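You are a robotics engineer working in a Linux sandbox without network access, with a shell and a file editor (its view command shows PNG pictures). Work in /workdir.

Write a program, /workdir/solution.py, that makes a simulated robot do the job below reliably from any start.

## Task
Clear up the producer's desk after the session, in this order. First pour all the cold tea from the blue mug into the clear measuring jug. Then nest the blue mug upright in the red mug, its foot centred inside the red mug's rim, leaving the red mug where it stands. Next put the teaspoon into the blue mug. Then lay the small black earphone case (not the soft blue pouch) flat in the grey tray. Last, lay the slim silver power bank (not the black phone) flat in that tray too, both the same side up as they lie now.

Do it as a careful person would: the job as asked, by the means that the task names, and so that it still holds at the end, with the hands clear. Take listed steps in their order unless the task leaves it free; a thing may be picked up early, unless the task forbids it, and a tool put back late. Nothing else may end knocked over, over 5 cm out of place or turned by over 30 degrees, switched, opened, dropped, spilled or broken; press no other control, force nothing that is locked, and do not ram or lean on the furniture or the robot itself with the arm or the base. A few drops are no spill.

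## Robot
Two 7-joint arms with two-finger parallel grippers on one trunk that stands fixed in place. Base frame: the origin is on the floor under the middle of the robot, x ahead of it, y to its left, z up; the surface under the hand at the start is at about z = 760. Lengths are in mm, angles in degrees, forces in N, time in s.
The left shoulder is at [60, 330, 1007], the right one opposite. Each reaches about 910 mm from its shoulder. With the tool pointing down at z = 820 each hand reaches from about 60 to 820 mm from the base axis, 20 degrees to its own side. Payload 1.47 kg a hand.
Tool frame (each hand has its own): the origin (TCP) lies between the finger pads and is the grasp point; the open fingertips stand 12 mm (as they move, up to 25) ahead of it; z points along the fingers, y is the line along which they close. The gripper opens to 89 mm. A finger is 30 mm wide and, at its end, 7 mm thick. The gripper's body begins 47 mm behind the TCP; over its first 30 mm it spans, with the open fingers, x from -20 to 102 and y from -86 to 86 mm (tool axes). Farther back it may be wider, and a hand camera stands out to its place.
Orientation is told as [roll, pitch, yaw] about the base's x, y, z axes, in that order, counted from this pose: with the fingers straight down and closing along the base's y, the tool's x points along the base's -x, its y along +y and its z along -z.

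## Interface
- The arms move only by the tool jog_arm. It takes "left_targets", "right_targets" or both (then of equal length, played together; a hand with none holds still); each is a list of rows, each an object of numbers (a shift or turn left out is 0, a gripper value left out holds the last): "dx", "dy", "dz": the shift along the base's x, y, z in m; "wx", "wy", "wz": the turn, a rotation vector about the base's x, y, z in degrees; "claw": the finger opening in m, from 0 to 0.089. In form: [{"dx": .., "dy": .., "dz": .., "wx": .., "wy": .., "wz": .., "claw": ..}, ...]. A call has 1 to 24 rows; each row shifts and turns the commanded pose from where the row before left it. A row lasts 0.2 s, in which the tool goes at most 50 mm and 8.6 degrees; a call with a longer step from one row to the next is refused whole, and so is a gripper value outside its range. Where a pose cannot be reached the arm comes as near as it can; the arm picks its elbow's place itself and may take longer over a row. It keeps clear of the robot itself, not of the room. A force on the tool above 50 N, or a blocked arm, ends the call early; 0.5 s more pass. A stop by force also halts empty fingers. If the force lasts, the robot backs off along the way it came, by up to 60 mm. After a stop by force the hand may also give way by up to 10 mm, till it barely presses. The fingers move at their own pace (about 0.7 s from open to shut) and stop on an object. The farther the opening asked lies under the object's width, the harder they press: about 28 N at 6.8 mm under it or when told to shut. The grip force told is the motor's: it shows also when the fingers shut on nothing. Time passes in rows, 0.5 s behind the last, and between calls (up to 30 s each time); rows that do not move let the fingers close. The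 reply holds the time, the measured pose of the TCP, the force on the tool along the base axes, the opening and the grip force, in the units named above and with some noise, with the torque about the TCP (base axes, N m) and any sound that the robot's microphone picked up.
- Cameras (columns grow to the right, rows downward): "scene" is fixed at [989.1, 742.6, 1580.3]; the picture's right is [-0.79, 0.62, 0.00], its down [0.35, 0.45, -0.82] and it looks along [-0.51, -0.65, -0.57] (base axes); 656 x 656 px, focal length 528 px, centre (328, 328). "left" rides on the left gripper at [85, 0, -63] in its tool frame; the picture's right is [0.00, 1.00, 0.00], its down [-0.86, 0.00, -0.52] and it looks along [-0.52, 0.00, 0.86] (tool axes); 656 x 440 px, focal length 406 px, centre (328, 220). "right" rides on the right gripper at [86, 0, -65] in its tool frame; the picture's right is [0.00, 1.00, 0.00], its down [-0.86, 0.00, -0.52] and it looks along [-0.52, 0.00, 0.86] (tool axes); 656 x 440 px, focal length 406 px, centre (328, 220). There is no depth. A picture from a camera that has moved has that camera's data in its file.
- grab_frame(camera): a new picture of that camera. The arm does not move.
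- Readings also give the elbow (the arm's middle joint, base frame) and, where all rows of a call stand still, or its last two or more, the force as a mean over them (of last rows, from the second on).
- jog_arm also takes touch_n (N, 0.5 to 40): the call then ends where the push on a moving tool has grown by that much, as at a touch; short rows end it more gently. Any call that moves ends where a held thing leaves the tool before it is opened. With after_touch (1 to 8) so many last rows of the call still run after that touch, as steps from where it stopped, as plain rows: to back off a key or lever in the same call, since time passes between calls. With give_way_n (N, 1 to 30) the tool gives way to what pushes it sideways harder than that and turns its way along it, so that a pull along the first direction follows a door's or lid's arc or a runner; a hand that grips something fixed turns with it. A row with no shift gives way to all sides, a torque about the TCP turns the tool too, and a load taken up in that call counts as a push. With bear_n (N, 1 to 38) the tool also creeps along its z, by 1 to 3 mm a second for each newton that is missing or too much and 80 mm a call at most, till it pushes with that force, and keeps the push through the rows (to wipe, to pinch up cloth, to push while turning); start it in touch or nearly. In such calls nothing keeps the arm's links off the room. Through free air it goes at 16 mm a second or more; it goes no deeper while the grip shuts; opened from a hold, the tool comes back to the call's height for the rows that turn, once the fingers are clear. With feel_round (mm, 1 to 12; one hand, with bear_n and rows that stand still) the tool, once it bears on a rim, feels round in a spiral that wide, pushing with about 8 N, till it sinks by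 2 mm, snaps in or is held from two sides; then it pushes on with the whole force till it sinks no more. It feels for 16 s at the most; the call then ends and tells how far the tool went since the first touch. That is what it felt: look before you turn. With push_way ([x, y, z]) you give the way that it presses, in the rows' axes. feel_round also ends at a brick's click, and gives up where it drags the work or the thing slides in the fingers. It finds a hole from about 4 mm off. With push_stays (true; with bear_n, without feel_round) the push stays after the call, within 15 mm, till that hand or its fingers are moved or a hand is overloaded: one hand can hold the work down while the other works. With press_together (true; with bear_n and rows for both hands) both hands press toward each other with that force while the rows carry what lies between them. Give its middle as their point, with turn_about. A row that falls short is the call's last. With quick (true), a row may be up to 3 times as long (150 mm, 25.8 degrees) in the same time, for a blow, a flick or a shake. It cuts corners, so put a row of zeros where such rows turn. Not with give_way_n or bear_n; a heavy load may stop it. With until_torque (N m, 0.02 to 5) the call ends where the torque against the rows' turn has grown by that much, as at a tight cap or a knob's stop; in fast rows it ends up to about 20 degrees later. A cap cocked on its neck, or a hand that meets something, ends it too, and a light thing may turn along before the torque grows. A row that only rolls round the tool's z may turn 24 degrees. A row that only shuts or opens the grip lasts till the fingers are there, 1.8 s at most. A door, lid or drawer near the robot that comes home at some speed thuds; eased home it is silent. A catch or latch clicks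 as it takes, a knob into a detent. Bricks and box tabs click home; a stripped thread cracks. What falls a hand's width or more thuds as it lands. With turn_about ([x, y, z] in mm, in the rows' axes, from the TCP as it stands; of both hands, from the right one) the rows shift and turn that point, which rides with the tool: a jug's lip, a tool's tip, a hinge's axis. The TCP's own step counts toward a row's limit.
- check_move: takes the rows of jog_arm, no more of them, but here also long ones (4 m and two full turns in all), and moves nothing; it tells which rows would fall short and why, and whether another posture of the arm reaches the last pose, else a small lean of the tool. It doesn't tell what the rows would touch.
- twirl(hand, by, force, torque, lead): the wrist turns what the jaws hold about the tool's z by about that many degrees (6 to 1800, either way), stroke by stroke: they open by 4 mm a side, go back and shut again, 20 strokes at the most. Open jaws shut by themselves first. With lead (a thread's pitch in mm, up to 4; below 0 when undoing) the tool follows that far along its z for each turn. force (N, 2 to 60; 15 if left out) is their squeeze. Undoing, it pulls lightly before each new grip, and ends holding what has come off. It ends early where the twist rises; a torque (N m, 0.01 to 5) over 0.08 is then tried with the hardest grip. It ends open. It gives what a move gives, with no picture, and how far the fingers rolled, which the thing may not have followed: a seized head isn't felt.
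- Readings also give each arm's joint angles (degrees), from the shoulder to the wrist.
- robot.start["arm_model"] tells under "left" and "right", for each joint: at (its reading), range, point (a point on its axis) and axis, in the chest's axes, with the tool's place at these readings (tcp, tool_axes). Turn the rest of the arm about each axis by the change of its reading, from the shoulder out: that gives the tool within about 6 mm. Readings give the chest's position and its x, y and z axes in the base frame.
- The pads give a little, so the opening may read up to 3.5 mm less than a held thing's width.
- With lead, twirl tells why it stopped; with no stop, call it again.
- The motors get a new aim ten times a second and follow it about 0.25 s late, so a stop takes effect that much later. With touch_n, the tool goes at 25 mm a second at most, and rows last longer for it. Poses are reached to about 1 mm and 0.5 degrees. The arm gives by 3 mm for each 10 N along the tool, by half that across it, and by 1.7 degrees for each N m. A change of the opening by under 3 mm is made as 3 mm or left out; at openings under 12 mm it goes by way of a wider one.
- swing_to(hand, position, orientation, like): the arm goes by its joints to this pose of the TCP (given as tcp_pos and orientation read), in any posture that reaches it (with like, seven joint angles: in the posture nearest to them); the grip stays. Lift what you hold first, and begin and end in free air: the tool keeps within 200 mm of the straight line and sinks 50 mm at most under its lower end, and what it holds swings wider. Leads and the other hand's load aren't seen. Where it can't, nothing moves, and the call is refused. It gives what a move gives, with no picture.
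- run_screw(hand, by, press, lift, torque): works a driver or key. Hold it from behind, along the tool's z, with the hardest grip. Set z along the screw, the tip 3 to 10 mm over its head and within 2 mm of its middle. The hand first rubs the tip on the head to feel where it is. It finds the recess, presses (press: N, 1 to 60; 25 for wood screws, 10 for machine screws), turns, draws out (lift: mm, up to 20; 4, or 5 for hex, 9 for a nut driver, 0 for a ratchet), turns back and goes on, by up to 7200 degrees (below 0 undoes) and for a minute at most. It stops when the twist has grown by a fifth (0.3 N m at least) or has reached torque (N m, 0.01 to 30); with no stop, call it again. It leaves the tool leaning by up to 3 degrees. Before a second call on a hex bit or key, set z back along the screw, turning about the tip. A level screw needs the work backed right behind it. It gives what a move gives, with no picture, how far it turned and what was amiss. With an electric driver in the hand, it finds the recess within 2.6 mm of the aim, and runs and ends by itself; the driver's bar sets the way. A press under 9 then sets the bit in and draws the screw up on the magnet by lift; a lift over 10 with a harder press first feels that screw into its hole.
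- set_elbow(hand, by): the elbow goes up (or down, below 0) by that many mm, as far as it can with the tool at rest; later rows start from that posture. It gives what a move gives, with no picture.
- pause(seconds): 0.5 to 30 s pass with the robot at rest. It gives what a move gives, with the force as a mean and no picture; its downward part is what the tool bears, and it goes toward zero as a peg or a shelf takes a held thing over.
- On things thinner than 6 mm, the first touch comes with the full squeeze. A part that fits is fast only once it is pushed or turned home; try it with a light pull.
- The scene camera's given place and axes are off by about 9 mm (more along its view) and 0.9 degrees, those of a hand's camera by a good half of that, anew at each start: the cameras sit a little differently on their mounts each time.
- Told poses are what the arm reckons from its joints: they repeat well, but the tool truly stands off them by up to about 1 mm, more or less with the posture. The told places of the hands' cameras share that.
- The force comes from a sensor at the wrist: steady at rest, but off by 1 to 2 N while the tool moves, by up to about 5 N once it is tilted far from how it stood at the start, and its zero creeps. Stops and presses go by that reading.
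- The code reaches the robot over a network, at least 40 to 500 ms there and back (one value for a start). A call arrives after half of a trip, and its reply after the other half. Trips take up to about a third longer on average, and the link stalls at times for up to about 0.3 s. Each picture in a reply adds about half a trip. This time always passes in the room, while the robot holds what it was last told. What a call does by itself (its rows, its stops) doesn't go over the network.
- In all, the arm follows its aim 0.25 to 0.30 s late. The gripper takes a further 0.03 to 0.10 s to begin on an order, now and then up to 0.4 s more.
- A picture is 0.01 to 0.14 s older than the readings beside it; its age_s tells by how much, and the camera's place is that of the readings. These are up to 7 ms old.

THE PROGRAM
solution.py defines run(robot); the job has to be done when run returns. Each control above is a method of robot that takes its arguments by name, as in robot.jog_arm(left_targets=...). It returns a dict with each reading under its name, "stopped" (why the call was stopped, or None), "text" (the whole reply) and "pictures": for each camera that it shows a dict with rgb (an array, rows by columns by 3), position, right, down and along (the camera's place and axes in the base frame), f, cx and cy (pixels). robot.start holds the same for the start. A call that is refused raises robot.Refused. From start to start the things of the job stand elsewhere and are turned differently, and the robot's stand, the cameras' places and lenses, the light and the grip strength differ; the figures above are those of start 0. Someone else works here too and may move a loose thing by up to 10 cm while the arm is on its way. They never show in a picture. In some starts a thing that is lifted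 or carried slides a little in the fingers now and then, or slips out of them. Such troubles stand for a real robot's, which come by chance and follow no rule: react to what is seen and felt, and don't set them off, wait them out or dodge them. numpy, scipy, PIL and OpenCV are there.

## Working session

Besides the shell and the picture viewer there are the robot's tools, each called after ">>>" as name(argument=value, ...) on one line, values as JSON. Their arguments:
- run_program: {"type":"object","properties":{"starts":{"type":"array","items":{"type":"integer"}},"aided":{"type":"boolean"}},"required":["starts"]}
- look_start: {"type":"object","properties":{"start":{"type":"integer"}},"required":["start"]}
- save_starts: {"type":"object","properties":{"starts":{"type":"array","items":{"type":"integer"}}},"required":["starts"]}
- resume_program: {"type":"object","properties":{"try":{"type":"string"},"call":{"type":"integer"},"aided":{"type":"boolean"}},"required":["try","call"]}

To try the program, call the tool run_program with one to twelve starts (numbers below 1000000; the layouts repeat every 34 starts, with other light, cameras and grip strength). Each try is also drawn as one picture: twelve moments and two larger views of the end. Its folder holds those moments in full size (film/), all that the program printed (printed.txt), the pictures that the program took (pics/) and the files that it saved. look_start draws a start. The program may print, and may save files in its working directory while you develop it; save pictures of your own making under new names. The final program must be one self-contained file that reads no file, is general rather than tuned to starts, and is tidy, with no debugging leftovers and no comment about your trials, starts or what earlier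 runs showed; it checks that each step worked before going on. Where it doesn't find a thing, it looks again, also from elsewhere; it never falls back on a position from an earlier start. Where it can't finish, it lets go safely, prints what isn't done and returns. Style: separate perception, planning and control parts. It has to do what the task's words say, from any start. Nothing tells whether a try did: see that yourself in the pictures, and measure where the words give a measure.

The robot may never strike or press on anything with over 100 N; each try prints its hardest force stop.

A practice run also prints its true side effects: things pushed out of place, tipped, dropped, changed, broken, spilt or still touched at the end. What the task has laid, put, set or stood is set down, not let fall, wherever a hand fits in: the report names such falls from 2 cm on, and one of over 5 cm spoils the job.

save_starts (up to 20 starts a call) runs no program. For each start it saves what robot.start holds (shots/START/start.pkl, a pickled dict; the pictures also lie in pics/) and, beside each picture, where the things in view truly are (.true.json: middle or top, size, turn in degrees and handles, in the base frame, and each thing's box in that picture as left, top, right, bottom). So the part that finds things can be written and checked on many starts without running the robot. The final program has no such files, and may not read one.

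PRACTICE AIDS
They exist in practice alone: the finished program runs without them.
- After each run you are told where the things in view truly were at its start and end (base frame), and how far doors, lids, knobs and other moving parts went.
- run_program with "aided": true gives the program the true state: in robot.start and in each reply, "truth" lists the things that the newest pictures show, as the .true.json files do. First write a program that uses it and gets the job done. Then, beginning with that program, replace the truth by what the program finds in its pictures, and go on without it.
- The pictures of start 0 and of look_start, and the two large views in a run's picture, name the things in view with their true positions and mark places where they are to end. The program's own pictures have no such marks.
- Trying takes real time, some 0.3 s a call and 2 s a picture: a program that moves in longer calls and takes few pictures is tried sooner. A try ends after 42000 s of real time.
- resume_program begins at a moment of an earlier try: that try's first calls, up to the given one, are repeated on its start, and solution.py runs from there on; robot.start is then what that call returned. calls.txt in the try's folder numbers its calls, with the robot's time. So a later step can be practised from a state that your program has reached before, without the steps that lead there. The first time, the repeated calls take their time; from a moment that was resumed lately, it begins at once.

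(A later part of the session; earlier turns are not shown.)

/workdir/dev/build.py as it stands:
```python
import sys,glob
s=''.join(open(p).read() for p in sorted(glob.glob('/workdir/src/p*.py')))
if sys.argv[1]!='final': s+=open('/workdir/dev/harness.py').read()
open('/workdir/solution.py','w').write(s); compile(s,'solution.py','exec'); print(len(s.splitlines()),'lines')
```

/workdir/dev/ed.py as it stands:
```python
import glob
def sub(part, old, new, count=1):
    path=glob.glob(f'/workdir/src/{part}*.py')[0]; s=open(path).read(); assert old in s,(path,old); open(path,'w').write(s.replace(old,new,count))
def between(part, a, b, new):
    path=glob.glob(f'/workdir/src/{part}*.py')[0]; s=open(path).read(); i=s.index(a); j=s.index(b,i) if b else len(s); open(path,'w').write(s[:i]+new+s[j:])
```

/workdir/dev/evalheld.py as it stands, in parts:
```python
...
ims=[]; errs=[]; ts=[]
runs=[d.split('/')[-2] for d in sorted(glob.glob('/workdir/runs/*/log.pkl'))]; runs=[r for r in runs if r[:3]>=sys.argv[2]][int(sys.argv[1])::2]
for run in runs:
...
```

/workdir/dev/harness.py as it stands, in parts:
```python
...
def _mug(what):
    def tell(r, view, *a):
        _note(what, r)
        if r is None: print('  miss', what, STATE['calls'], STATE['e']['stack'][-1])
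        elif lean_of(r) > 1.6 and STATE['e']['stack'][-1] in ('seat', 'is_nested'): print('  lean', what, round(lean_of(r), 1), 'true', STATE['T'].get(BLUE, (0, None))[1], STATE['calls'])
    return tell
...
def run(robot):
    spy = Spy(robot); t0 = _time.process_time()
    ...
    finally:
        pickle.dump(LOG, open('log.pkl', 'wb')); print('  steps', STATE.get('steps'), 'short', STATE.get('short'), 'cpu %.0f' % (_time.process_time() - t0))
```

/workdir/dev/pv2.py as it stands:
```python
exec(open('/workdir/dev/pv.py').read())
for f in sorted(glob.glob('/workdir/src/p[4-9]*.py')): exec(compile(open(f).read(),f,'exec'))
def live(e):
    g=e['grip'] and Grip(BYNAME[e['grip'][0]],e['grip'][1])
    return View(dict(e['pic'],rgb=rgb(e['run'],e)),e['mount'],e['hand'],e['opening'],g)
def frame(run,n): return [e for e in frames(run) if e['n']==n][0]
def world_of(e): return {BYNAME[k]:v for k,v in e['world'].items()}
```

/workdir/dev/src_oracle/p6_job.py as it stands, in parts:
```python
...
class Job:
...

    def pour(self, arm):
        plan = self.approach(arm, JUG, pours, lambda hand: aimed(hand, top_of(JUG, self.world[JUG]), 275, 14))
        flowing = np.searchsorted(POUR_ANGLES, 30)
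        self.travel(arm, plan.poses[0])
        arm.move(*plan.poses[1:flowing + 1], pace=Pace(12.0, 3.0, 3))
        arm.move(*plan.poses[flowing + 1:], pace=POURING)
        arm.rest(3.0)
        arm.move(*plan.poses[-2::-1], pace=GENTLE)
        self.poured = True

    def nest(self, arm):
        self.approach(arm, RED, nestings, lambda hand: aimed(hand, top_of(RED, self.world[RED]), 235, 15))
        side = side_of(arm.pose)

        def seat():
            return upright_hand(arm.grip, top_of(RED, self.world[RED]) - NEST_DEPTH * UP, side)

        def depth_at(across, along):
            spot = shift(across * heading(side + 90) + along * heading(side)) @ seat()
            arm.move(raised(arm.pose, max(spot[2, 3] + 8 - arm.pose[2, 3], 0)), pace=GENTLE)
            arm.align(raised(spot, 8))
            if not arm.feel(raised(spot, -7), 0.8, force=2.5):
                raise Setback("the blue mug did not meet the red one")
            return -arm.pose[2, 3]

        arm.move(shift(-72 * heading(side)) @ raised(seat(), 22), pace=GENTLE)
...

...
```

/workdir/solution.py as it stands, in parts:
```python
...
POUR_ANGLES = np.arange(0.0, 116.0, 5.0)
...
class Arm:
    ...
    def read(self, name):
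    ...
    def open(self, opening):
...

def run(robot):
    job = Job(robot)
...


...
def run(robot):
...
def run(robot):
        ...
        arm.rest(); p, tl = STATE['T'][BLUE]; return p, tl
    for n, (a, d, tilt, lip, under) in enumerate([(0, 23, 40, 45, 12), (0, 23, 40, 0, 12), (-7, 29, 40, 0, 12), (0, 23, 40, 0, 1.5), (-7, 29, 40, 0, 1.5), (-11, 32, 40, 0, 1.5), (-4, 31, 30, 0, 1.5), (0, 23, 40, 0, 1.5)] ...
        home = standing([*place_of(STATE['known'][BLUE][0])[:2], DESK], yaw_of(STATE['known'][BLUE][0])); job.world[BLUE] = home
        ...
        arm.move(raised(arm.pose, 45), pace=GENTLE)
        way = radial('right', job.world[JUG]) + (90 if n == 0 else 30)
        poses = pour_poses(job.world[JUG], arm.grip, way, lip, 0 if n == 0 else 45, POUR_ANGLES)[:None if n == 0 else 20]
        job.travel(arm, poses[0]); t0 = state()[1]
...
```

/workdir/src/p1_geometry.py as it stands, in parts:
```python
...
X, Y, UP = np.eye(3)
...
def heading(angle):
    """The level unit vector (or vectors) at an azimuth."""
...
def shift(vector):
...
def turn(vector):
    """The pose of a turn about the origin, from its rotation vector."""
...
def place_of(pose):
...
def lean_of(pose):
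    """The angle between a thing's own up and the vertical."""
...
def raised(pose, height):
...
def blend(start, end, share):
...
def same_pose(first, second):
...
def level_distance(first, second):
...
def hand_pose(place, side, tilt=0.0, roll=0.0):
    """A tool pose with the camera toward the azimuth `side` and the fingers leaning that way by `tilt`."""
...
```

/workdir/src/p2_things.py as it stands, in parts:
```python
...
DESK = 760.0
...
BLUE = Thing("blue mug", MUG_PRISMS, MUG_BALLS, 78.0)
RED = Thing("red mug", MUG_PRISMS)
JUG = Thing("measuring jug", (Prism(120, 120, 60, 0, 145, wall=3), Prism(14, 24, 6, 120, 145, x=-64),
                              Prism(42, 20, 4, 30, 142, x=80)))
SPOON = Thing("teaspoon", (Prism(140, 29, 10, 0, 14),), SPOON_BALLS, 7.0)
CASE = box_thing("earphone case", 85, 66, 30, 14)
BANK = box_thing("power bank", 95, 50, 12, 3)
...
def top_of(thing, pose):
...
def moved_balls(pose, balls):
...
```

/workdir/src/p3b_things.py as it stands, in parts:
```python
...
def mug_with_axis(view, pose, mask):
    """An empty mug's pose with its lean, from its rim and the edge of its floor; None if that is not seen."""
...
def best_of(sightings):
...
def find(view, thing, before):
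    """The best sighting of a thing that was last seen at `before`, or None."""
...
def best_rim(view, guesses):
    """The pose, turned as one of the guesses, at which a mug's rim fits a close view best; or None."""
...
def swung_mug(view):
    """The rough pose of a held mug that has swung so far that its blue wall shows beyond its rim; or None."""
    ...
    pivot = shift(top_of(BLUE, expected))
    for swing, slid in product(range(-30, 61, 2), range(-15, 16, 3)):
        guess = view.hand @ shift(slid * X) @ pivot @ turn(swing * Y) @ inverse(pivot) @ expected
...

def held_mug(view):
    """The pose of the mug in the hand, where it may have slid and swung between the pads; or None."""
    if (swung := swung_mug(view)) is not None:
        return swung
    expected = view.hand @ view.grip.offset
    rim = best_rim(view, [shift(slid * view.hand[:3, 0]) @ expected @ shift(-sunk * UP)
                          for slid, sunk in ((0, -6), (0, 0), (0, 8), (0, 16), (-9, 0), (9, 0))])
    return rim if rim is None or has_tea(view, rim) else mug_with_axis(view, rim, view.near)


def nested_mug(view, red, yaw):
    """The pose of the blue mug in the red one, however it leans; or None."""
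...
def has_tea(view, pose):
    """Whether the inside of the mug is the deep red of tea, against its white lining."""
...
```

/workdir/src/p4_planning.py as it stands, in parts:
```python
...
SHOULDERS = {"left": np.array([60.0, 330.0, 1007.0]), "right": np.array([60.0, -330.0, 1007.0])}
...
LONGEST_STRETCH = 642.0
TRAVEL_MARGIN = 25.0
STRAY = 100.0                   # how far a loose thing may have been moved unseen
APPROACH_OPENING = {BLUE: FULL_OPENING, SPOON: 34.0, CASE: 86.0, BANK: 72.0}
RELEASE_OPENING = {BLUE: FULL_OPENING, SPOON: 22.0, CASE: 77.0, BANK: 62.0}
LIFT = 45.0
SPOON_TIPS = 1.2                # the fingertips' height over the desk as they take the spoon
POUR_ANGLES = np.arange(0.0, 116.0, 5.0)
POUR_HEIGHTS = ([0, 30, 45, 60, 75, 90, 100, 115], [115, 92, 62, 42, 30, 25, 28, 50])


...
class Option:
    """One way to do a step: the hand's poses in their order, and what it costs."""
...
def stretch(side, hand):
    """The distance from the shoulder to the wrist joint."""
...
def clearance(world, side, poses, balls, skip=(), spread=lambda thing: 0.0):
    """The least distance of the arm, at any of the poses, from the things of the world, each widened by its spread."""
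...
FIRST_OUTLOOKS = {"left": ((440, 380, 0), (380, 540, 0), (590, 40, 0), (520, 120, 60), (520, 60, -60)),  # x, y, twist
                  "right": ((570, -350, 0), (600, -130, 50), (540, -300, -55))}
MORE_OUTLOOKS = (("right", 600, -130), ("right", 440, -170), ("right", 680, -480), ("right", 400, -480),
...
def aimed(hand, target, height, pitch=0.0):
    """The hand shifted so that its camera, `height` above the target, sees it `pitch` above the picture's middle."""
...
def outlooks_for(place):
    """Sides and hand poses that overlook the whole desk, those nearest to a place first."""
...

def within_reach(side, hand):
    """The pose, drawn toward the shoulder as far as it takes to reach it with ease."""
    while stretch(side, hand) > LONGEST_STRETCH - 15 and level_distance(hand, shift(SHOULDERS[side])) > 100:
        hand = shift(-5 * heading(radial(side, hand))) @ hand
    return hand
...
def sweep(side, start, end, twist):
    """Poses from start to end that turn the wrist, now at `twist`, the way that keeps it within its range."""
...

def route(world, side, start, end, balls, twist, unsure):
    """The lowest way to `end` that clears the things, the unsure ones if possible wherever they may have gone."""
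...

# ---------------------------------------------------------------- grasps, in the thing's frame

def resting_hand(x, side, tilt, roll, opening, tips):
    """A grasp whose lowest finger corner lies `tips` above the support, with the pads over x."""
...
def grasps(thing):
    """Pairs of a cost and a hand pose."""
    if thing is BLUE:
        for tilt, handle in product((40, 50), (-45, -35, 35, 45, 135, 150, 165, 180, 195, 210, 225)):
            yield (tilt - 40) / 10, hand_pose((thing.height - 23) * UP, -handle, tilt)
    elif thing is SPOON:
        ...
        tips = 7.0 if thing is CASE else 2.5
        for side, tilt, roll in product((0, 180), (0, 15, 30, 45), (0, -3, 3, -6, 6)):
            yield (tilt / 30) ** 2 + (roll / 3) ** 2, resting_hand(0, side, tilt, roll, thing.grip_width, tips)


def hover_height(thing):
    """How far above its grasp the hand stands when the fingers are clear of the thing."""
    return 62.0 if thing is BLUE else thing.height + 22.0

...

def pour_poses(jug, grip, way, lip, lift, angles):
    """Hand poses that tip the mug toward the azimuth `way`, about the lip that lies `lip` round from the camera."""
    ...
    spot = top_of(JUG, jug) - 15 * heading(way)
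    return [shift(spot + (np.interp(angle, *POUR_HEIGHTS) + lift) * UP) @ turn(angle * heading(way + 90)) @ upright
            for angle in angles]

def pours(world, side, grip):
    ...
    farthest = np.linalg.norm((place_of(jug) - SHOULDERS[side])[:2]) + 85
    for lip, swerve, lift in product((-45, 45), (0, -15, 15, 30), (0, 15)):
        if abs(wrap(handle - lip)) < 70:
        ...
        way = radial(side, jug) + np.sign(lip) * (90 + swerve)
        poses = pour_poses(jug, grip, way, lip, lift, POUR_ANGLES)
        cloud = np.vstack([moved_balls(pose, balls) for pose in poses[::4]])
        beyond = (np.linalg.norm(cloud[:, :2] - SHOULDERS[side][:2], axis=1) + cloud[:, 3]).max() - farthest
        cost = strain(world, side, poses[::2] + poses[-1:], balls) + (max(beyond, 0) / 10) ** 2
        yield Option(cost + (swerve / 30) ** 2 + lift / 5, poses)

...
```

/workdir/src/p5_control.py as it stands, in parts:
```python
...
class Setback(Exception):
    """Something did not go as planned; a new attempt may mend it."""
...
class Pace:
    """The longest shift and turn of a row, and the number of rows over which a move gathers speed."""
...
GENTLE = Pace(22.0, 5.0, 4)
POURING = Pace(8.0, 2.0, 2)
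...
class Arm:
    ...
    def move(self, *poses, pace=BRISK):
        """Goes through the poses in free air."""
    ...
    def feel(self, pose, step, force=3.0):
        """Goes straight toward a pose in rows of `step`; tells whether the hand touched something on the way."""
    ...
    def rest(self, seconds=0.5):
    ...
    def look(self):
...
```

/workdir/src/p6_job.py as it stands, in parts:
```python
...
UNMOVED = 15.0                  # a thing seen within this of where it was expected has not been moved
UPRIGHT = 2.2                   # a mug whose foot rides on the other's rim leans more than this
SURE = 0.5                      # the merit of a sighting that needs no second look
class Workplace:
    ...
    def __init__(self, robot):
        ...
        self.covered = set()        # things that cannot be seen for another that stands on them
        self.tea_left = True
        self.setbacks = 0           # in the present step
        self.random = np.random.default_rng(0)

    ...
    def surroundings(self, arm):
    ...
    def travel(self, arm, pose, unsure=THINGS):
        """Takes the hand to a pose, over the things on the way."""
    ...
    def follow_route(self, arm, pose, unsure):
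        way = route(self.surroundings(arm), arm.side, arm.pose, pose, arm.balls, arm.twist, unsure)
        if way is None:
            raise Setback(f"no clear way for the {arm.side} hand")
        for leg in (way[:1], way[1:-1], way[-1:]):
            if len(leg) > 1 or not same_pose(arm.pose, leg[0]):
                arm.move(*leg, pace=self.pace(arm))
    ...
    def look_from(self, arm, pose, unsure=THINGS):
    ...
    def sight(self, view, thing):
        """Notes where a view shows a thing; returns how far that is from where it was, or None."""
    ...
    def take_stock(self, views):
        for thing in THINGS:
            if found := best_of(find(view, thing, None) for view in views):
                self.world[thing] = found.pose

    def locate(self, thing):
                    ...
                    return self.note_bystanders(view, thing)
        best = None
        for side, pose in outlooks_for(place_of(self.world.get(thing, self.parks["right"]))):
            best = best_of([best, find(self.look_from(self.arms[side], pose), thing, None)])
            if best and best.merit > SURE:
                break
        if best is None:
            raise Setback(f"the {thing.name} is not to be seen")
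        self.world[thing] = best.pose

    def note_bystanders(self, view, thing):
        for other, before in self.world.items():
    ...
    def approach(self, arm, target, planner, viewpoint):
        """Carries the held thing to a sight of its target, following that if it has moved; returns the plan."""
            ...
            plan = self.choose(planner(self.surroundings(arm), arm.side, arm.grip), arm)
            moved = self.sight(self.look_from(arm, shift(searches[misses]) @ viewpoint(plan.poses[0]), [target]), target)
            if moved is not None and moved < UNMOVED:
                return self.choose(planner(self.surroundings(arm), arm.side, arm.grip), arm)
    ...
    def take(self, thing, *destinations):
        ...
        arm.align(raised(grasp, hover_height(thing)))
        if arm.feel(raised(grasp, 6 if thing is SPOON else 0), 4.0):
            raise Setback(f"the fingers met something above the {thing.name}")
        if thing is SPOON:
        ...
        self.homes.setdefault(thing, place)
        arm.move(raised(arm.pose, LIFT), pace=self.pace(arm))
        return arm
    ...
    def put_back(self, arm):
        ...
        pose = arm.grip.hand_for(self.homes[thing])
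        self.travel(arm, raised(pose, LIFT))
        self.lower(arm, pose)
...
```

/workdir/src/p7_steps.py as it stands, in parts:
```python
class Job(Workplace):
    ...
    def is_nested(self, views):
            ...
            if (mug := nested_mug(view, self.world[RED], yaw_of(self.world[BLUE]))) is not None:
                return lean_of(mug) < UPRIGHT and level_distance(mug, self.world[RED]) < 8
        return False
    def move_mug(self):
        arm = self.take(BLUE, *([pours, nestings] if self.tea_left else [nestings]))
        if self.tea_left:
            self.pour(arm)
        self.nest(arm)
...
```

>>> run_program(starts=[21], aided=true)

```text
start 21: the program crashed; ended at 121 s after 51 calls; force stops 0; side effects: tea mug tipped; tea mug is still touched; picture: runs/013_start21/film.png
truly, at the start (base frame, mm): mug middle [385.0, -412.0, 807.0], turned -136.0 degrees; measuring jug middle [653.0, -546.0, 832.0], turned 70.0 degrees; mug middle [663.0, -354.0, 807.0], turned -52.0 degrees; teaspoon middle [446.0, -301.0, 767.0], turned 168.0 degrees; earphone case middle [312.0, 354.0, 809.0], turned 163.0 degrees; drive tray top [430.0, -70.0, 763.0], turned -90.0 degrees; slim power bank middle [625.0, -93.0, 766.0], turned 131.0 degrees
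truly, at the end (base frame, mm): mug middle [556.0, -559.0, 1016.0], turned 154.0 degrees; measuring jug middle [653.0, -546.0, 832.0], turned 70.0 degrees; mug middle [663.0, -354.0, 807.0], turned -52.0 degrees; teaspoon middle [446.0, -301.0, 767.0], turned 168.0 degrees; earphone case middle [312.0, 354.0, 809.0], turned 163.0 degrees; drive tray top [430.0, -70.0, 763.0], turned -90.0 degrees; slim power bank middle [625.0, -93.0, 766.0], turned 131.0 degrees; right light bar power key middle [844.0, -592.0, 960.0], slid to -0.0 (shut 0.0, open 3.0); right light bar middle [862.0, -592.0, 1091.0], turned -90.0 degrees; headphone amplifier singer level knob middle [782.0, -610.0, 810.0], turned to -0.0 degrees (shut 0.0, open 270.0); headphone amplifier drums level knob middle [769.0, -661.0, 810.0], turned to -0.0 degrees (shut 0.0, open 270.0); headphone amplifier guest level knob middle [755.0, -711.0, 810.0], turned to -0.0 degrees (shut 0.0, open 270.0); soft pouch middle [437.0, 426.0, 809.0]; desk headphones lead plug middle [420.0, -807.0, 767.0], turned 180.0 degrees; wide screen power key middle [946.0, -507.0, 854.0], slid to -0.0 (shut 0.0, open 3.0); padded laptop sleeve middle [415.0, 397.0, 777.0], turned -89.0 degrees
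truly, parts that move: keyboard tray slides from 0 (shut) to 170 (open) mm: 0 at the start, 0 to 0 on the way, 0 at the end; headphone amplifier singer level knob turns from 0 (shut) to 270 (open) degrees: -0 at the start, -0 to -0 on the way, -0 at the end; right light bar power key slides from 0 (shut) to 3 (open) mm: -0 at the start, -0 to -0 on the way, -0 at the end; headphone amplifier drums level knob turns from 0 (shut) to 270 (open) degrees: -0 at the start, -0 to -0 on the way, -0 at the end; headphone amplifier guest level knob turns from 0 (shut) to 270 (open) degrees: -0 at the start, -0 to -0 on the way, -0 at the end; wide screen power key slides from 0 (shut) to 3 (open) mm: -0 at the start, -0 to -0 on the way, -0 at the end
(0, 23, 40, 45, 12) N 24.7 gap 78.8 tilts 0 97 24
Traceback (most recent call last):
  File "solution.py", line 1840, in run
    arm.move(*poses[1:], pace=POURING); arm.rest(2.0); t1 = state()[1]
    ~~~~~~~~^^^^^^^^^^^^^^^^^^^^^^^^^^
  File "solution.py", line 1267, in move
    raise Setback(f"the {self.side} hand fell short")
<run_path>.Setback: the right hand fell short
```

```bash
cd /workdir; python - <<'E'
s=open('solution.py').read()
i=s.index('enumerate([(0, 23, 40, 45, 12)'); j=s.index('):\n',i)
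s=s[:i]+'enumerate([(-7, 29, 40, 45, 12), (0, 23, 40, 45, 12), (0, 23, 40, 45, 1.5), (-7, 29, 40, 45, 1.5), (-11, 32, 40, 45, 1.5), (-4, 31, 30, 45, 1.5), (0, 23, 40, 58, 1.5), (-4, 26, 40, 45, 1.5), (0, 23, 40, 45, 1.5)]'+s[j:]
s=s.replace("(90 if n == 0 else 30)","90").replace("0 if n == 0 else 45, POUR_ANGLES","15, POUR_ANGLES")
open('solution.py','w').write(s); open('dev/exp_grasp.py','w').write(s[s.rindex('def run(robot)'):])
E
```

```text
(no output)
```

>>> run_program(starts=[21], aided=true)

```text
start 21: the program ran to its end; ended at 625 s after 269 calls; force stops 0; side effects: none; picture: runs/014_start21/film.png
truly, at the start (base frame, mm): mug middle [385.0, -412.0, 807.0], turned -136.0 degrees; measuring jug middle [653.0, -546.0, 832.0], turned 70.0 degrees; mug middle [663.0, -354.0, 807.0], turned -52.0 degrees; teaspoon middle [446.0, -301.0, 767.0], turned 168.0 degrees; earphone case middle [312.0, 354.0, 809.0], turned 163.0 degrees; drive tray top [430.0, -70.0, 763.0], turned -90.0 degrees; slim power bank middle [625.0, -93.0, 766.0], turned 131.0 degrees
truly, at the end (base frame, mm): mug middle [395.0, -398.0, 807.0], turned -139.0 degrees; measuring jug middle [653.0, -544.0, 832.0], turned 71.0 degrees; mug middle [663.0, -354.0, 807.0], turned -52.0 degrees; teaspoon middle [446.0, -301.0, 767.0], turned 168.0 degrees; earphone case middle [312.0, 354.0, 809.0], turned 163.0 degrees; drive tray top [430.0, -70.0, 763.0], turned -90.0 degrees; slim power bank middle [625.0, -93.0, 766.0], turned 131.0 degrees; keyboard tray middle [477.0, -203.0, 631.0], slid to 0.0 (shut 0.0, open 170.0); drive tray middle [430.0, -70.0, 772.0], turned -90.0 degrees; soft pouch middle [437.0, 426.0, 809.0]; padded laptop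 sleeve middle [415.0, 397.0, 777.0], turned -89.0 degrees; small potted succulent middle [713.0, 594.0, 974.0], turned -90.0 degrees; desk headphones lead plug middle [420.0, -807.0, 767.0], turned 180.0 degrees; small wireless keyboard middle [776.0, 442.0, 951.0], turned -75.0 degrees; headphone amplifier singer level knob middle [782.0, -610.0, 810.0], turned to -0.0 degrees (shut 0.0, open 270.0)
truly, parts that move: keyboard tray slides from 0 (shut) to 170 (open) mm: 0 at the start, 0 to 0 on the way, 0 at the end; headphone amplifier singer level knob turns from 0 (shut) to 270 (open) degrees: -0 at the start, -0 to -0 on the way, -0 at the end; right light bar power key slides from 0 (shut) to 3 (open) mm: -0 at the start, -0 to -0 on the way, -0 at the end; headphone amplifier drums level knob turns from 0 (shut) to 270 (open) degrees: -0 at the start, -0 to -0 on the way, -0 at the end; headphone amplifier guest level knob turns from 0 (shut) to 270 (open) degrees: -0 at the start, -0 to -0 on the way, -0 at the end; wide screen power key slides from 0 (shut) to 3 (open) mm: -0 at the start, -0 to -0 on the way, -0 at the end
(-7, 29, 40, 45, 12) N 24.8 gap 78.8 tilts 0 114 0
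(0, 23, 40, 45, 12) N 24.8 gap 79.2 tilts 0 94 2
(0, 23, 40, 45, 1.5) N 18.9 gap 78.8 tilts 0 64 45
(-7, 29, 40, 45, 1.5) N 19.8 gap 78.8 tilts 0 92 5
(-11, 32, 40, 45, 1.5) N 19.3 gap 78.4 tilts 0 95 0
(-4, 31, 30, 45, 1.5) N 19.2 gap 78.8 tilts 0 83 17
(0, 23, 40, 58, 1.5) N 19.6 gap 79.2 tilts 0 88 14
(-4, 26, 40, 45, 1.5) N 19.1 gap 78.8 tilts 0 95 0
(0, 23, 40, 45, 1.5) N 19.5 gap 78.8 tilts 0 65 44
```

```bash
cd /workdir; export OMP_NUM_THREADS=1 OPENBLAS_NUM_THREADS=1; python - <<'E'
exec(open('/workdir/dev/ed.py').read())
between('p3b','def held_mug(','def nested_mug(','''def held_mug(view):
    """The pose of the mug in the hand, where it may have slid and swung between the pads; or None."""
    expected = view.hand @ view.grip.offset
    pose = best_rim(view, [shift(slid * view.hand[:3, 0]) @ expected @ shift(-sunk * UP)
                           for slid, sunk in ((0, -6), (0, 0), (0, 8), (0, 16), (-9, 0), (9, 0))])
    if pose is not None and not has_tea(view, pose):
        pose = mug_with_axis(view, pose, view.near)
    return swung_mug(view) if pose is None else pose


''')
sub('p3b','range(-15, 16, 3)','range(-24, 25, 3)')

# ---- planning
sub('p4','''            yield (tilt - 40) / 10, hand_pose((thing.height - 23) * UP, -handle, tilt)''',
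'''            yield (tilt - 40) / 10, hand_pose((thing.height - 30) * UP - (tilt - 22) / 2 * heading(-handle), -handle, tilt)''')
sub('p4','''    if thing is BLUE:
        for tilt, handle''','''    if thing is BLUE:       # with the pads well below the rim, near its weight, the mug does not swing as it is tipped
        for tilt, handle''')
sub('p4','''        for side, tilt, roll in product((0, 180), (0, 15, 30, 45), (0, -3, 3, -6, 6)):
            yield (tilt / 30) ** 2 + (roll / 3) ** 2, resting_hand(0, side, tilt, roll, thing.grip_width, tips)
''','''        for x, side, tilt, roll in product((0, -16, 16), (0, 180), (0, 8, 15, 22, 30, 45), (0, -3, 3, -6, 6)):
            yield ((x / 8) ** 2 + (tilt / 30) ** 2 + (roll / 3) ** 2,
                   resting_hand(x, side, tilt, roll, thing.grip_width, tips))
''')
sub('p4','return 62.0 if thing is BLUE','return 66.0 if thing is BLUE')
sub('p4','CASE: 86.0','CASE: 82.0')
sub('p4','LIFT = 45.0\n','LIFT = {BLUE: 30.0, SPOON: 26.0, CASE: 45.0, BANK: 30.0}\n')
sub('p4','POUR_HEIGHTS = ([0, 30, 45, 60, 75, 90, 100, 115], [115, 92, 62, 42, 30, 25, 28, 50])\n',
'''POUR_HEIGHTS = ([0, 30, 45, 60, 75, 100, 115], [115, 94, 65, 46, 36, 34, 50])   # of the lip over the jug, by angle
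RETURN_HEIGHTS = ([0, 50, 100, 115], [130, 112, 55, 50])                        # with room for a mug that has swung
''')
sub('p4','def pour_poses(jug, grip, way, lip, lift, angles):','def pour_poses(jug, grip, way, lip, lift, heights):')
sub('p4','''np.interp(angle, *POUR_HEIGHTS) + lift) * UP) @ turn(angle * heading(way + 90)) @ upright
            for angle in angles]''','''np.interp(angle, *heights) + lift) * UP) @ turn(angle * heading(way + 90)) @ upright
            for angle in POUR_ANGLES]''')
sub('p4','product((-45, 45), (0, -15, 15, 30), (0, 15))','product((-48, 48), (0, -15, 15, 30), (0, 15))')
sub('p4','poses = pour_poses(jug, grip, way, lip, lift, POUR_ANGLES)\n','poses = pour_poses(jug, grip, way, lip, lift, POUR_HEIGHTS)\n        poses += pour_poses(jug, grip, way, lip, 0, RETURN_HEIGHTS)[-2::-1]\n')
sub('p4','''        yield Option(cost + (swerve / 30) ** 2 + lift / 5, poses)''','''        yield Option(cost + (swerve / 30) ** 2 + lift / 5, poses)''')
sub('p4','"right": ((570, -350, 0), (600, -130, 50), (540, -300, -55))}','"right": ((570, -350, 0), (700, -400, 0), (600, -130, 50), (540, -300, -55))}')
between('p4','def route(','# ---------------------------------------------------------------- grasps','''def clear_level(world, side, pose, balls, lowest, spread):
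    """The least height, from `lowest` on, at which a hand over this pose clears the desk and the things."""
    cloud = moved_balls(pose, balls)
    level = max(lowest, DESK + TRAVEL_MARGIN - (cloud[:, 2] - cloud[:, 3]).min() + pose[2, 3])
    while clearance(world, side, [raised(pose, level - pose[2, 3])], balls, spread=spread) < TRAVEL_MARGIN:
        level += 12
    return level


def route(world, side, start, end, balls, twist, loaded, unsure):
    """A way over the things, the unsure ones wherever they may have gone. A load is kept low as long as it can be."""
    way = sweep(side, start, end, twist)
    count = int(np.linalg.norm(place_of(end) - place_of(start)) / (len(way) - 1) // 25) + 4
    way = [blend(a, b, share) for a, b in zip(way, way[1:]) for share in np.arange(count) / count] + [end]
    levels = np.array([clear_level(world, side, pose, balls, min(start[2, 3], end[2, 3]),
                                   lambda thing: STRAY if thing in unsure else 10.0) for pose in way])
    if loaded:
        run = np.linspace(0, level_distance(start, end), len(way))
        levels = np.max(levels - STEEPEST_CLIMB * np.abs(run - run[:, None]), axis=1)
        levels = np.minimum(np.maximum.accumulate(levels), np.maximum.accumulate(levels[::-1])[::-1])
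    else:
        levels = np.maximum(levels.max(), [pose[2, 3] for pose in way])
    way = [raised(pose, level - pose[2, 3]) for pose, level in zip(way, levels)]
    return [within_reach(side, pose, spare=0.0) for pose in way] + [end]


''')
sub('p4','TRAVEL_MARGIN = 25.0\n','TRAVEL_MARGIN = 25.0\nSTEEPEST_CLIMB = 4.0\n')
sub('p4','''def within_reach(side, hand):
    """The pose, drawn toward the shoulder as far as it takes to reach it with ease."""
    while stretch(side, hand) > LONGEST_STRETCH - 15 and level_distance(hand, shift(SHOULDERS[side])) > 100:
        hand = shift(-5 *''','''def within_reach(side, hand, spare=15.0):
    """The pose, drawn toward the shoulder as far as it takes to reach it."""
    while stretch(side, hand) > LONGEST_STRETCH - spare and level_distance(hand, shift(SHOULDERS[side])) > 100:
        hand = shift(-3 *''')

# ---- job
sub('p6','''        way = route(self.surroundings(arm), arm.side, arm.pose, pose, arm.balls, arm.twist, unsure)
        if way is None:
            raise Setback(f"no clear way for the {arm.side} hand")
''','''        way = route(self.surroundings(arm), arm.side, arm.pose, pose, arm.balls, arm.twist, bool(arm.grip), unsure)
''')
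sub('p6','''            if len(leg) > 1 or not same_pose(arm.pose, leg[0]):''','''            if not same_pose(arm.pose, leg[-1]):''')
sub('p6','''            if found := best_of(find(view, thing, None) for view in views):
''','''            if (found := best_of(find(view, thing, None) for view in views)) and found.merit > SURE:
''')
between('p6','        best = None\n','    def note_bystanders','''        for side, pose in outlooks_for(place_of(self.world.get(thing, self.parks["right"]))):
            if (found := find(self.look_from(self.arms[side], pose), thing, None)) and found.merit > SURE:
                self.world[thing] = found.pose
                return
        raise Setback(f"the {thing.name} is not to be seen")

''')
sub('p6','''            moved = self.sight(self.look_from(arm, shift(searches[misses]) @ viewpoint(plan.poses[0]), [target]), target)
''','''            view = self.look_from(arm, shift(searches[misses]) @ viewpoint(plan.poses[0]), {target} - {BLUE})
            moved = self.sight(view, target)
''')
sub('p6','''        if arm.feel(raised(grasp, 6 if thing is SPOON else 0), 4.0):
''','''        touched = arm.feel(raised(grasp, 6 if thing is SPOON else 0), 4.0)
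        if touched and arm.pose[2, 3] > grasp[2, 3] + min(thing.height / 5, 6):
''')
sub('p6','raised(arm.pose, LIFT)','raised(arm.pose, LIFT[thing])')
sub('p6','raised(pose, LIFT))','raised(pose, LIFT[thing]), unsure=())')
sub('p6','UPRIGHT = 2.2                   # a mug whose foot rides on the other\'s rim leans more than this','UPRIGHT = 2.2                   # the most that the mug may lean as it is let go\nSWUNG = 15.0                    # a mug that leans this far in the fingers is set down and taken anew')
between('p7','    def pour(self','    def seat(','''    def pour(self, arm):
        flowing, steepest = np.searchsorted(POUR_ANGLES, 30), len(POUR_ANGLES)
        for _ in range(3):
            plan = self.approach(arm, JUG, pours, lambda hand: aimed(hand, top_of(JUG, self.world[JUG]), 300, 16))
            self.travel(arm, plan.poses[0], unsure=())
            if (self.sight(self.look(arm), JUG) or 0.0) > UNMOVED:
                continue
            arm.move(*plan.poses[1:flowing + 1], pace=Pace(12.0, 3.0, 3))
            arm.move(*plan.poses[flowing + 1:steepest], pace=POURING)
            arm.rest(3.0)
            arm.move(*plan.poses[steepest:], pace=GENTLE)
            self.has_poured = True
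            if self.is_empty(arm):
                return
        raise Setback("there is still tea in the blue mug")

    def is_empty(self, arm):
        view = self.look(arm)
        mug = view.hand @ arm.grip.offset
        if lean_of(mug) > SWUNG:
            raise Setback("the blue mug has swung in the fingers")
        self.tea_left = has_tea(view, mug)
        return not self.tea_left

''')
sub('p7','''        if self.tea_left:
            self.pour(arm)''','''        if self.tea_left and not (self.has_poured and self.is_empty(arm)):
            self.pour(arm)''')
sub('p7','235, 15))','250, 18))')
sub('p7','lean_of(mug) < UPRIGHT and level_distance(mug, self.world[RED]) < 8','lean_of(mug) < 1.5 * UPRIGHT and level_distance(mug, self.world[RED]) < 8')
sub('p6','        self.tea_left = True\n','        self.tea_left = True\n        self.has_poured = False\n')
E
python - <<'E'
s=open('/workdir/dev/harness.py').read()
s=s.replace("print('  steps', STATE.get('steps'),","print('  steps', STATE.get('steps'), 'tilts', [STATE['known'][t][1] for t in (BLUE, RED, CASE, BANK) if t in STATE['known']],")
s=s.replace("elif lean_of(r) > 1.6 and STATE['e']['stack'][-1] in ('seat', 'is_nested')","elif lean_of(r) > (1.8 if STATE['e']['stack'][-1] in ('seat', 'is_nested') else 5)")
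open('/workdir/dev/harness.py','w').write(s)
E
python dev/build.py dev; sed -i "s/if r\[:3\]>=sys.argv\[2\]\]/if r[:3]>=sys.argv[2] and r[:3] not in('013','014')]/" dev/evalheld.py; python dev/evalheld.py 0 009 > dev/o0.txt & python dev/evalheld.py 1 009; wait; cat dev/o0.txt; cat dev/plan_test.py
```

```text
1845 lines
61 frames, 0.1 s each
start12 69 approach true 2 est 0.3 [-2.4 -0.9  1.3]
start4 61 approach true 4 est 0.2 [-5.9 -0.1  1.7]
start14 72 pour true 2 est 0.1 [1.6 0.6 1.8]
start21 80 pour true 33 est 34.0 [-1.5 -1.1 -1.3]
start21 84 approach true 33 est 34.0 [-2.  -0.9 -1.1]
start21 88 approach true 33 est 34.0 [-2.1 -0.7 -0.5]
start21 92 approach true 33 est 34.0 [-1.8 -0.8 -0.9]
start21 96 pour true 33 est 34.2 [-1.7 -1.4 -0.7]
start21 104 pour true 33 est 33.7 [-1.7 -1.3 -1.2]
start21 108 approach true 33 est 32.1 [-1.5 -1.   0.3]
start21 112 approach true 33 est 33.9 [-1.4 -1.3 -0.9]
start21 116 approach true 33 est 33.9 [-1.3 -1.5 -1. ]
start21 121 pour true 33 est None None
start21 129 pour true 32 est None None
start21 132 recover true 32 est None None
59 frames, 0.3 s each
import sys,time; sys.path.insert(0,'dev')
for f in('p1_geometry','p2_things','p4_planning'): exec(open(f'src/{f}.py').read())
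from layouts import layout
def world_of(s):
    o=layout(s); W={}
    for k,t,z,d in(('blue',BLUE,DESK,0),('red',RED,DESK,0),('jug',JUG,DESK,0),('spoon',SPOON,DESK,0),('case',CASE,SLEEVE,90),('bank',BANK,DESK,90),('tray',TRAY,DESK,0)):
        W[t]=standing([*o[k][:2],z],np.degrees(o[k][2])+d)
    return W
tilt=lambda p:np.degrees(np.arctan2(-p[2,0]*-1,-p[2,2]))
def d(o,W,skip,balls):
    if not o: return 'NONE'
    n=len(o);o=o[0]; p=o.poses[1]; q=o.poses[-1]
    return '%s n%d c%.1f t%.0f tw%.0f d%.0f>tw%.0f d%.0f'%(o.side[0],n,o.cost,tilt(p),twist_of(o.side,p),stretch(o.side,p),twist_of(o.side,q),stretch(o.side,q))
if __name__=='__main__':
  for s in range(34):
    W=world_of(s); t0=time.time()
    a=pickups(W,['right','left'],BLUE,[pours,nestings]); r=[d(a,W,0,0)]
    W[BLUE]=a[0].poses[-1]@a[0].grip.offset
    a=pickups(W,['right','left'],SPOON,[spoon_drops]); r+=[d(a,W,0,0)]
    if a: W[SPOON]=a[0].poses[-1]@a[0].grip.offset
    a=pickups(W,['right','left'],CASE,[tray_slots]); r+=[d(a,W,0,0)]
    W[CASE]=a[0].poses[-1]@a[0].grip.offset
    a=pickups(W,['right','left'],BANK,[tray_slots]); r+=[d(a,W,0,0)]
    print(s,' | '.join(r),'%.1fs'%(time.time()-t0))
```

```bash
cd /workdir && ls && ls src dev runs && wc -l src/*.py solution.py && cat dev/build.py
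```

```text
dev
pics
runs
shots
solution.py
src
start0
dev:
R.npy
R0.npy
R1.npy
base.py
build.py
cand.pkl
cand0.pkl
cand1.pkl
crops.py
data.py
ed.py
ev0.pkl
ev1.pkl
evalfind.py
evalheld.py
exp_grasp.py
feat.py
feat2.py
harness.py
kin.py
layouts.py
lg.py
m_left_0.png
m_left_18.png
m_left_27.png
m_left_9.png
m_right_0.png
m_right_18.png
m_right_27.png
m_right_9.png
m_scene_0.png
m_scene_12.png
m_scene_18.png
m_scene_24.png
m_scene_30.png
m_scene_6.png
mean.py
meas.py
meas2.py
mont.py
mount0.npy
mounts.pkl
o0.txt
ov.py
plan_test.py
pourgeo.py
pv.py
pv2.py
report.py
show.py
src_oracle
swing.py
t.py
t2.py
tiles.py
track.py
truecal.py
v.png
v0.png
v1.png

runs:
003_start0
004_start0
005_start0
006_start0
007_start0
008_start0
009_start0
009_start1
010_start10
010_start11
010_start12
010_start13
010_start2
010_start3
010_start4
010_start5
010_start6
010_start7
010_start8
010_start9
011_start14
011_start15
012_start14
012_start16
012_start17
012_start18
012_start19
012_start20
012_start21
012_start22
013_start21
014_start21

src:
p1_geometry.py
p2_things.py
p3a_views.py
p3b_things.py
p4_planning.py
p5_control.py
p6_job.py
p7_steps.py
   116 src/p1_geometry.py
   138 src/p2_things.py
   276 src/p3a_views.py
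   329 src/p3b_things.py
   300 src/p4_planning.py
   182 src/p5_control.py
   234 src/p6_job.py
   180 src/p7_steps.py
  1845 solution.py
  3600 total
import sys,glob
s=''.join(open(p).read() for p in sorted(glob.glob('/workdir/src/p*.py')))
if sys.argv[1]!='final': s+=open('/workdir/dev/harness.py').read()
open('/workdir/solution.py','w').write(s); compile(s,'solution.py','exec'); print(len(s.splitlines()),'lines')
```

```bash
cd /workdir && cat src/p1_geometry.py src/p2_things.py
```

```text
"""Clears the producer's desk: pours the tea, nests the mugs, stows the spoon, case and power bank.

Lengths are in mm and angles in degrees. A pose is a 4 x 4 matrix in the base frame.
The parts of the file are: geometry, the things, perception, planning, control and the job.
"""
from dataclasses import dataclass, replace
from functools import cached_property
from itertools import islice, product

import cv2
import numpy as np
from scipy import fft
from scipy.ndimage import gaussian_filter1d
from scipy.optimize import least_squares
from scipy.spatial.transform import Rotation

# ======================================================================================
# Geometry
# ======================================================================================

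X, Y, UP = np.eye(3)


def wrap(angle, period=360.0):
    return (angle + period / 2) % period - period / 2


def heading(angle):
    """The level unit vector (or vectors) at an azimuth."""
    angle = np.radians(angle)
    return np.stack([np.cos(angle), np.sin(angle), np.zeros_like(angle)], axis=-1)


def azimuth(vector):
    return np.degrees(np.arctan2(vector[1], vector[0]))


def shift(vector):
    pose = np.eye(4)
    pose[:3, 3] = vector
    return pose


def turn(vector):
    """The pose of a turn about the origin, from its rotation vector."""
    pose = np.eye(4)
    pose[:3, :3] = cv2.Rodrigues(np.radians(np.asarray(vector, float)))[0]
    return pose


def inverse(pose):
    return np.linalg.inv(pose)


def apply(pose, points):
    return np.asarray(points) @ pose[:3, :3].T + pose[:3, 3]


def place_of(pose):
    return pose[:3, 3]


def yaw_of(pose):
    return azimuth(pose[:3, 0])


def lean_of(pose):
    """The angle between a thing's own up and the vertical."""
    return np.degrees(np.arccos(np.clip(pose[2, 2], -1, 1)))


def standing(place, yaw):
    return shift(place) @ turn(yaw * UP)


def raised(pose, height):
    return shift(height * UP) @ pose


def step_between(start, end):
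    """The shift and the rotation vector, in base axes, that lead from one pose to another."""
    spin = Rotation.from_matrix(end[:3, :3] @ start[:3, :3].T).as_rotvec(degrees=True)
    return place_of(end) - place_of(start), spin


def stepped(pose, move, spin):
    """The pose after a shift and a turn about its own origin, both in base axes."""
    result = turn(spin) @ pose
    result[:3, 3] = place_of(pose) + move
    return result


def blend(start, end, share):
    move, spin = step_between(start, end)
    return stepped(start, share * move, share * spin)


def same_pose(first, second):
    move, spin = step_between(first, second)
    return np.linalg.norm(move) < 4 and np.linalg.norm(spin) < 2


def level_distance(first, second):
    return np.linalg.norm(place_of(first)[:2] - place_of(second)[:2])


def hand_pose(place, side, tilt=0.0, roll=0.0):
    """A tool pose with the camera toward the azimuth `side` and the fingers leaning that way by `tilt`."""
    return standing(place, side) @ turn(-tilt * Y) @ turn((180.0 + roll) * X)


def side_of(hand):
    """The azimuth of the camera's side of a hand."""
    return azimuth(hand[:3, 1]) + 90.0



# ======================================================================================
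# The things and the hand
# ======================================================================================

DESK = 760.0
SLEEVE = DESK + 34.0
TRAY_FLOOR = 3.5
MUG_FLOOR = 7.0
NEST_DEPTH = 3.5
FULL_OPENING = 89.0


@dataclass(frozen=True)
class Prism:
    """An upright prism with a rounded rectangle for its plan; hollow if it has a wall."""
    length: float
    width: float
    corner: float
    low: float
    high: float
    x: float = 0.0
    wall: float = 0.0

    def distance(self, points, spread=0.0):
        half = np.array([self.length, self.width]) / 2
        past = np.abs(points[..., :2] - [self.x, 0.0]) - half + self.corner
        flat = np.linalg.norm(np.maximum(past, 0), axis=-1) + np.minimum(past.max(-1), 0) - self.corner
        if self.wall:
            flat = np.abs(flat + self.wall / 2) - self.wall / 2
        flat = flat - spread
        tall = np.maximum(self.low - points[..., 2], points[..., 2] - self.high)
        return np.hypot(np.maximum(flat, 0), np.maximum(tall, 0)) + np.minimum(np.maximum(flat, tall), 0)


@dataclass(frozen=True, eq=False)
class Thing:
    """A thing's frame lies under its middle, with x along its handle, its bowl or its length."""
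    name: str
    prisms: tuple
    balls: np.ndarray = None    # rows of x, y, z and radius that stand for it while it is carried
    grip_width: float = 0.0

    @property
    def body(self):
        return self.prisms[0]

    @property
    def height(self):
        return self.body.high

    @property
    def hull(self):
        """Points that span what the thing hides while it is held."""
        directions = heading(np.arange(5, 360, 10))
        body = self.body
        plan = np.sign(directions) * [body.length / 2 - body.corner, body.width / 2 - body.corner, 0]
        return np.vstack([plan + (body.corner + 1) * directions + z * UP for z in (0, body.high)])


def box_thing(name, length, width, height, corner):
    radius = height / 2
    xs, ys = np.linspace(-1, 1, 7) * (length / 2 - radius), np.array([-1, 1]) * (width / 2 - radius)
    balls = np.array([[x, y, radius, radius] for x, y in product(xs, ys)])
    return Thing(name, (Prism(length, width, corner, 0, height),), balls, width)


MUG_PRISMS = (Prism(78, 78, 39, 0, 95, wall=4), Prism(40, 12, 4, 15, 85, x=57))
MUG_BALLS = np.array([[*heading(angle)[:2] * 31, z, 8] for angle in range(0, 360, 20) for z in range(8, 90, 16)]
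                     + [[x, 0, z, 7] for x, z in ((50, 78), (65, 72), (70, 55), (66, 38), (52, 23))])
SPOON_BALLS = np.array([[-65, 0, 3, 5], [-48, 0, 3, 5], [-30, 0, 6, 4], [-15, 0, 9, 4], [0, 0, 11, 4], [17, 0, 12, 4],
                        [32, 0, 8, 7], [46, 8, 7, 7], [46, -8, 7, 7], [63, 0, 8, 7]], float)

BLUE = Thing("blue mug", MUG_PRISMS, MUG_BALLS, 78.0)
RED = Thing("red mug", MUG_PRISMS)
JUG = Thing("measuring jug", (Prism(120, 120, 60, 0, 145, wall=3), Prism(14, 24, 6, 120, 145, x=-64),
                              Prism(42, 20, 4, 30, 142, x=80)))
SPOON = Thing("teaspoon", (Prism(140, 29, 10, 0, 14),), SPOON_BALLS, 7.0)
CASE = box_thing("earphone case", 85, 66, 30, 14)
BANK = box_thing("power bank", 95, 50, 12, 3)
TRAY = Thing("tray", (Prism(250, 130, 8, 0, 25, wall=6),))
THINGS = (BLUE, RED, JUG, SPOON, TRAY, CASE, BANK)


def top_of(thing, pose):
    return apply(pose, thing.height * UP)


def displacement(thing, before, after):
    """How far a thing has moved, a turn counting by the way that its ends go."""
    spin = 0.0 if thing in (RED, JUG) else wrap(yaw_of(after) - yaw_of(before), 180.0)
    return np.linalg.norm(place_of(after) - place_of(before)) + abs(np.radians(spin)) * thing.body.length / 2


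def is_in_tray(thing, pose, tray):
    corners = apply(inverse(tray) @ pose, thing.hull)
    return bool(np.all(np.abs(corners) < [TRAY.body.length / 2, TRAY.body.width / 2, TRAY.height + thing.height]))


def fingertip(opening):
    """How far the fingertips stand ahead of the TCP."""
    return np.sqrt(55.0 ** 2 - (opening / 2 - 9) ** 2) - 30.0


FINGER_HULL = np.array([[side * x, y, z] for side in (-1, 1)
                        for x, y, z in ((11, 0, 0), (11, 6, 0), (15, 0, -55), (15, 26, -55))], float)


def hand_balls(opening):
    """Balls (x, y, z, radius in the tool frame) that stand for the fingers, palm, camera and wrist."""
    half, tip = opening / 2, fingertip(opening)
    balls = [[0, 0, -78, 22], [55, 0, -92, 15], [0, 0, -135, 42], [0, 0, -170, 46], [0, 0, -210, 48], [0, 0, -250, 58]]
    for side in (-1, 1):
        balls += [[x, side * (half + 4), tip - back, 5] for x in (-10, 0, 10) for back in (5, 14, 23, 32)]
        for x in (-5, 5):
            balls += [[x, side * (half + 12), tip - 43, 10], [x, side * (half + 22), tip - 55, 11],
                      [x, side * (half + 30), tip - 68, 12], [x, side * (half + 16), -68, 13]]
        balls += [[0, side * 28, -78, 22], [0, side * 22, -105, 32], [88, side * 8, -72, 21]]
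    return np.array(balls, float)


def moved_balls(pose, balls):
    return np.column_stack([apply(pose, balls[:, :3]), balls[:, 3]])


@dataclass
class Grip:
    """How a hand holds a thing: `offset` is the thing's pose in the tool frame."""
    thing: Thing
    offset: np.ndarray

    def hand_for(self, pose):
        return pose @ inverse(self.offset)

    def balls(self, opening=None):
        hand = hand_balls(opening or self.thing.grip_width)
        return np.vstack([hand, moved_balls(self.offset, self.thing.balls)])
```

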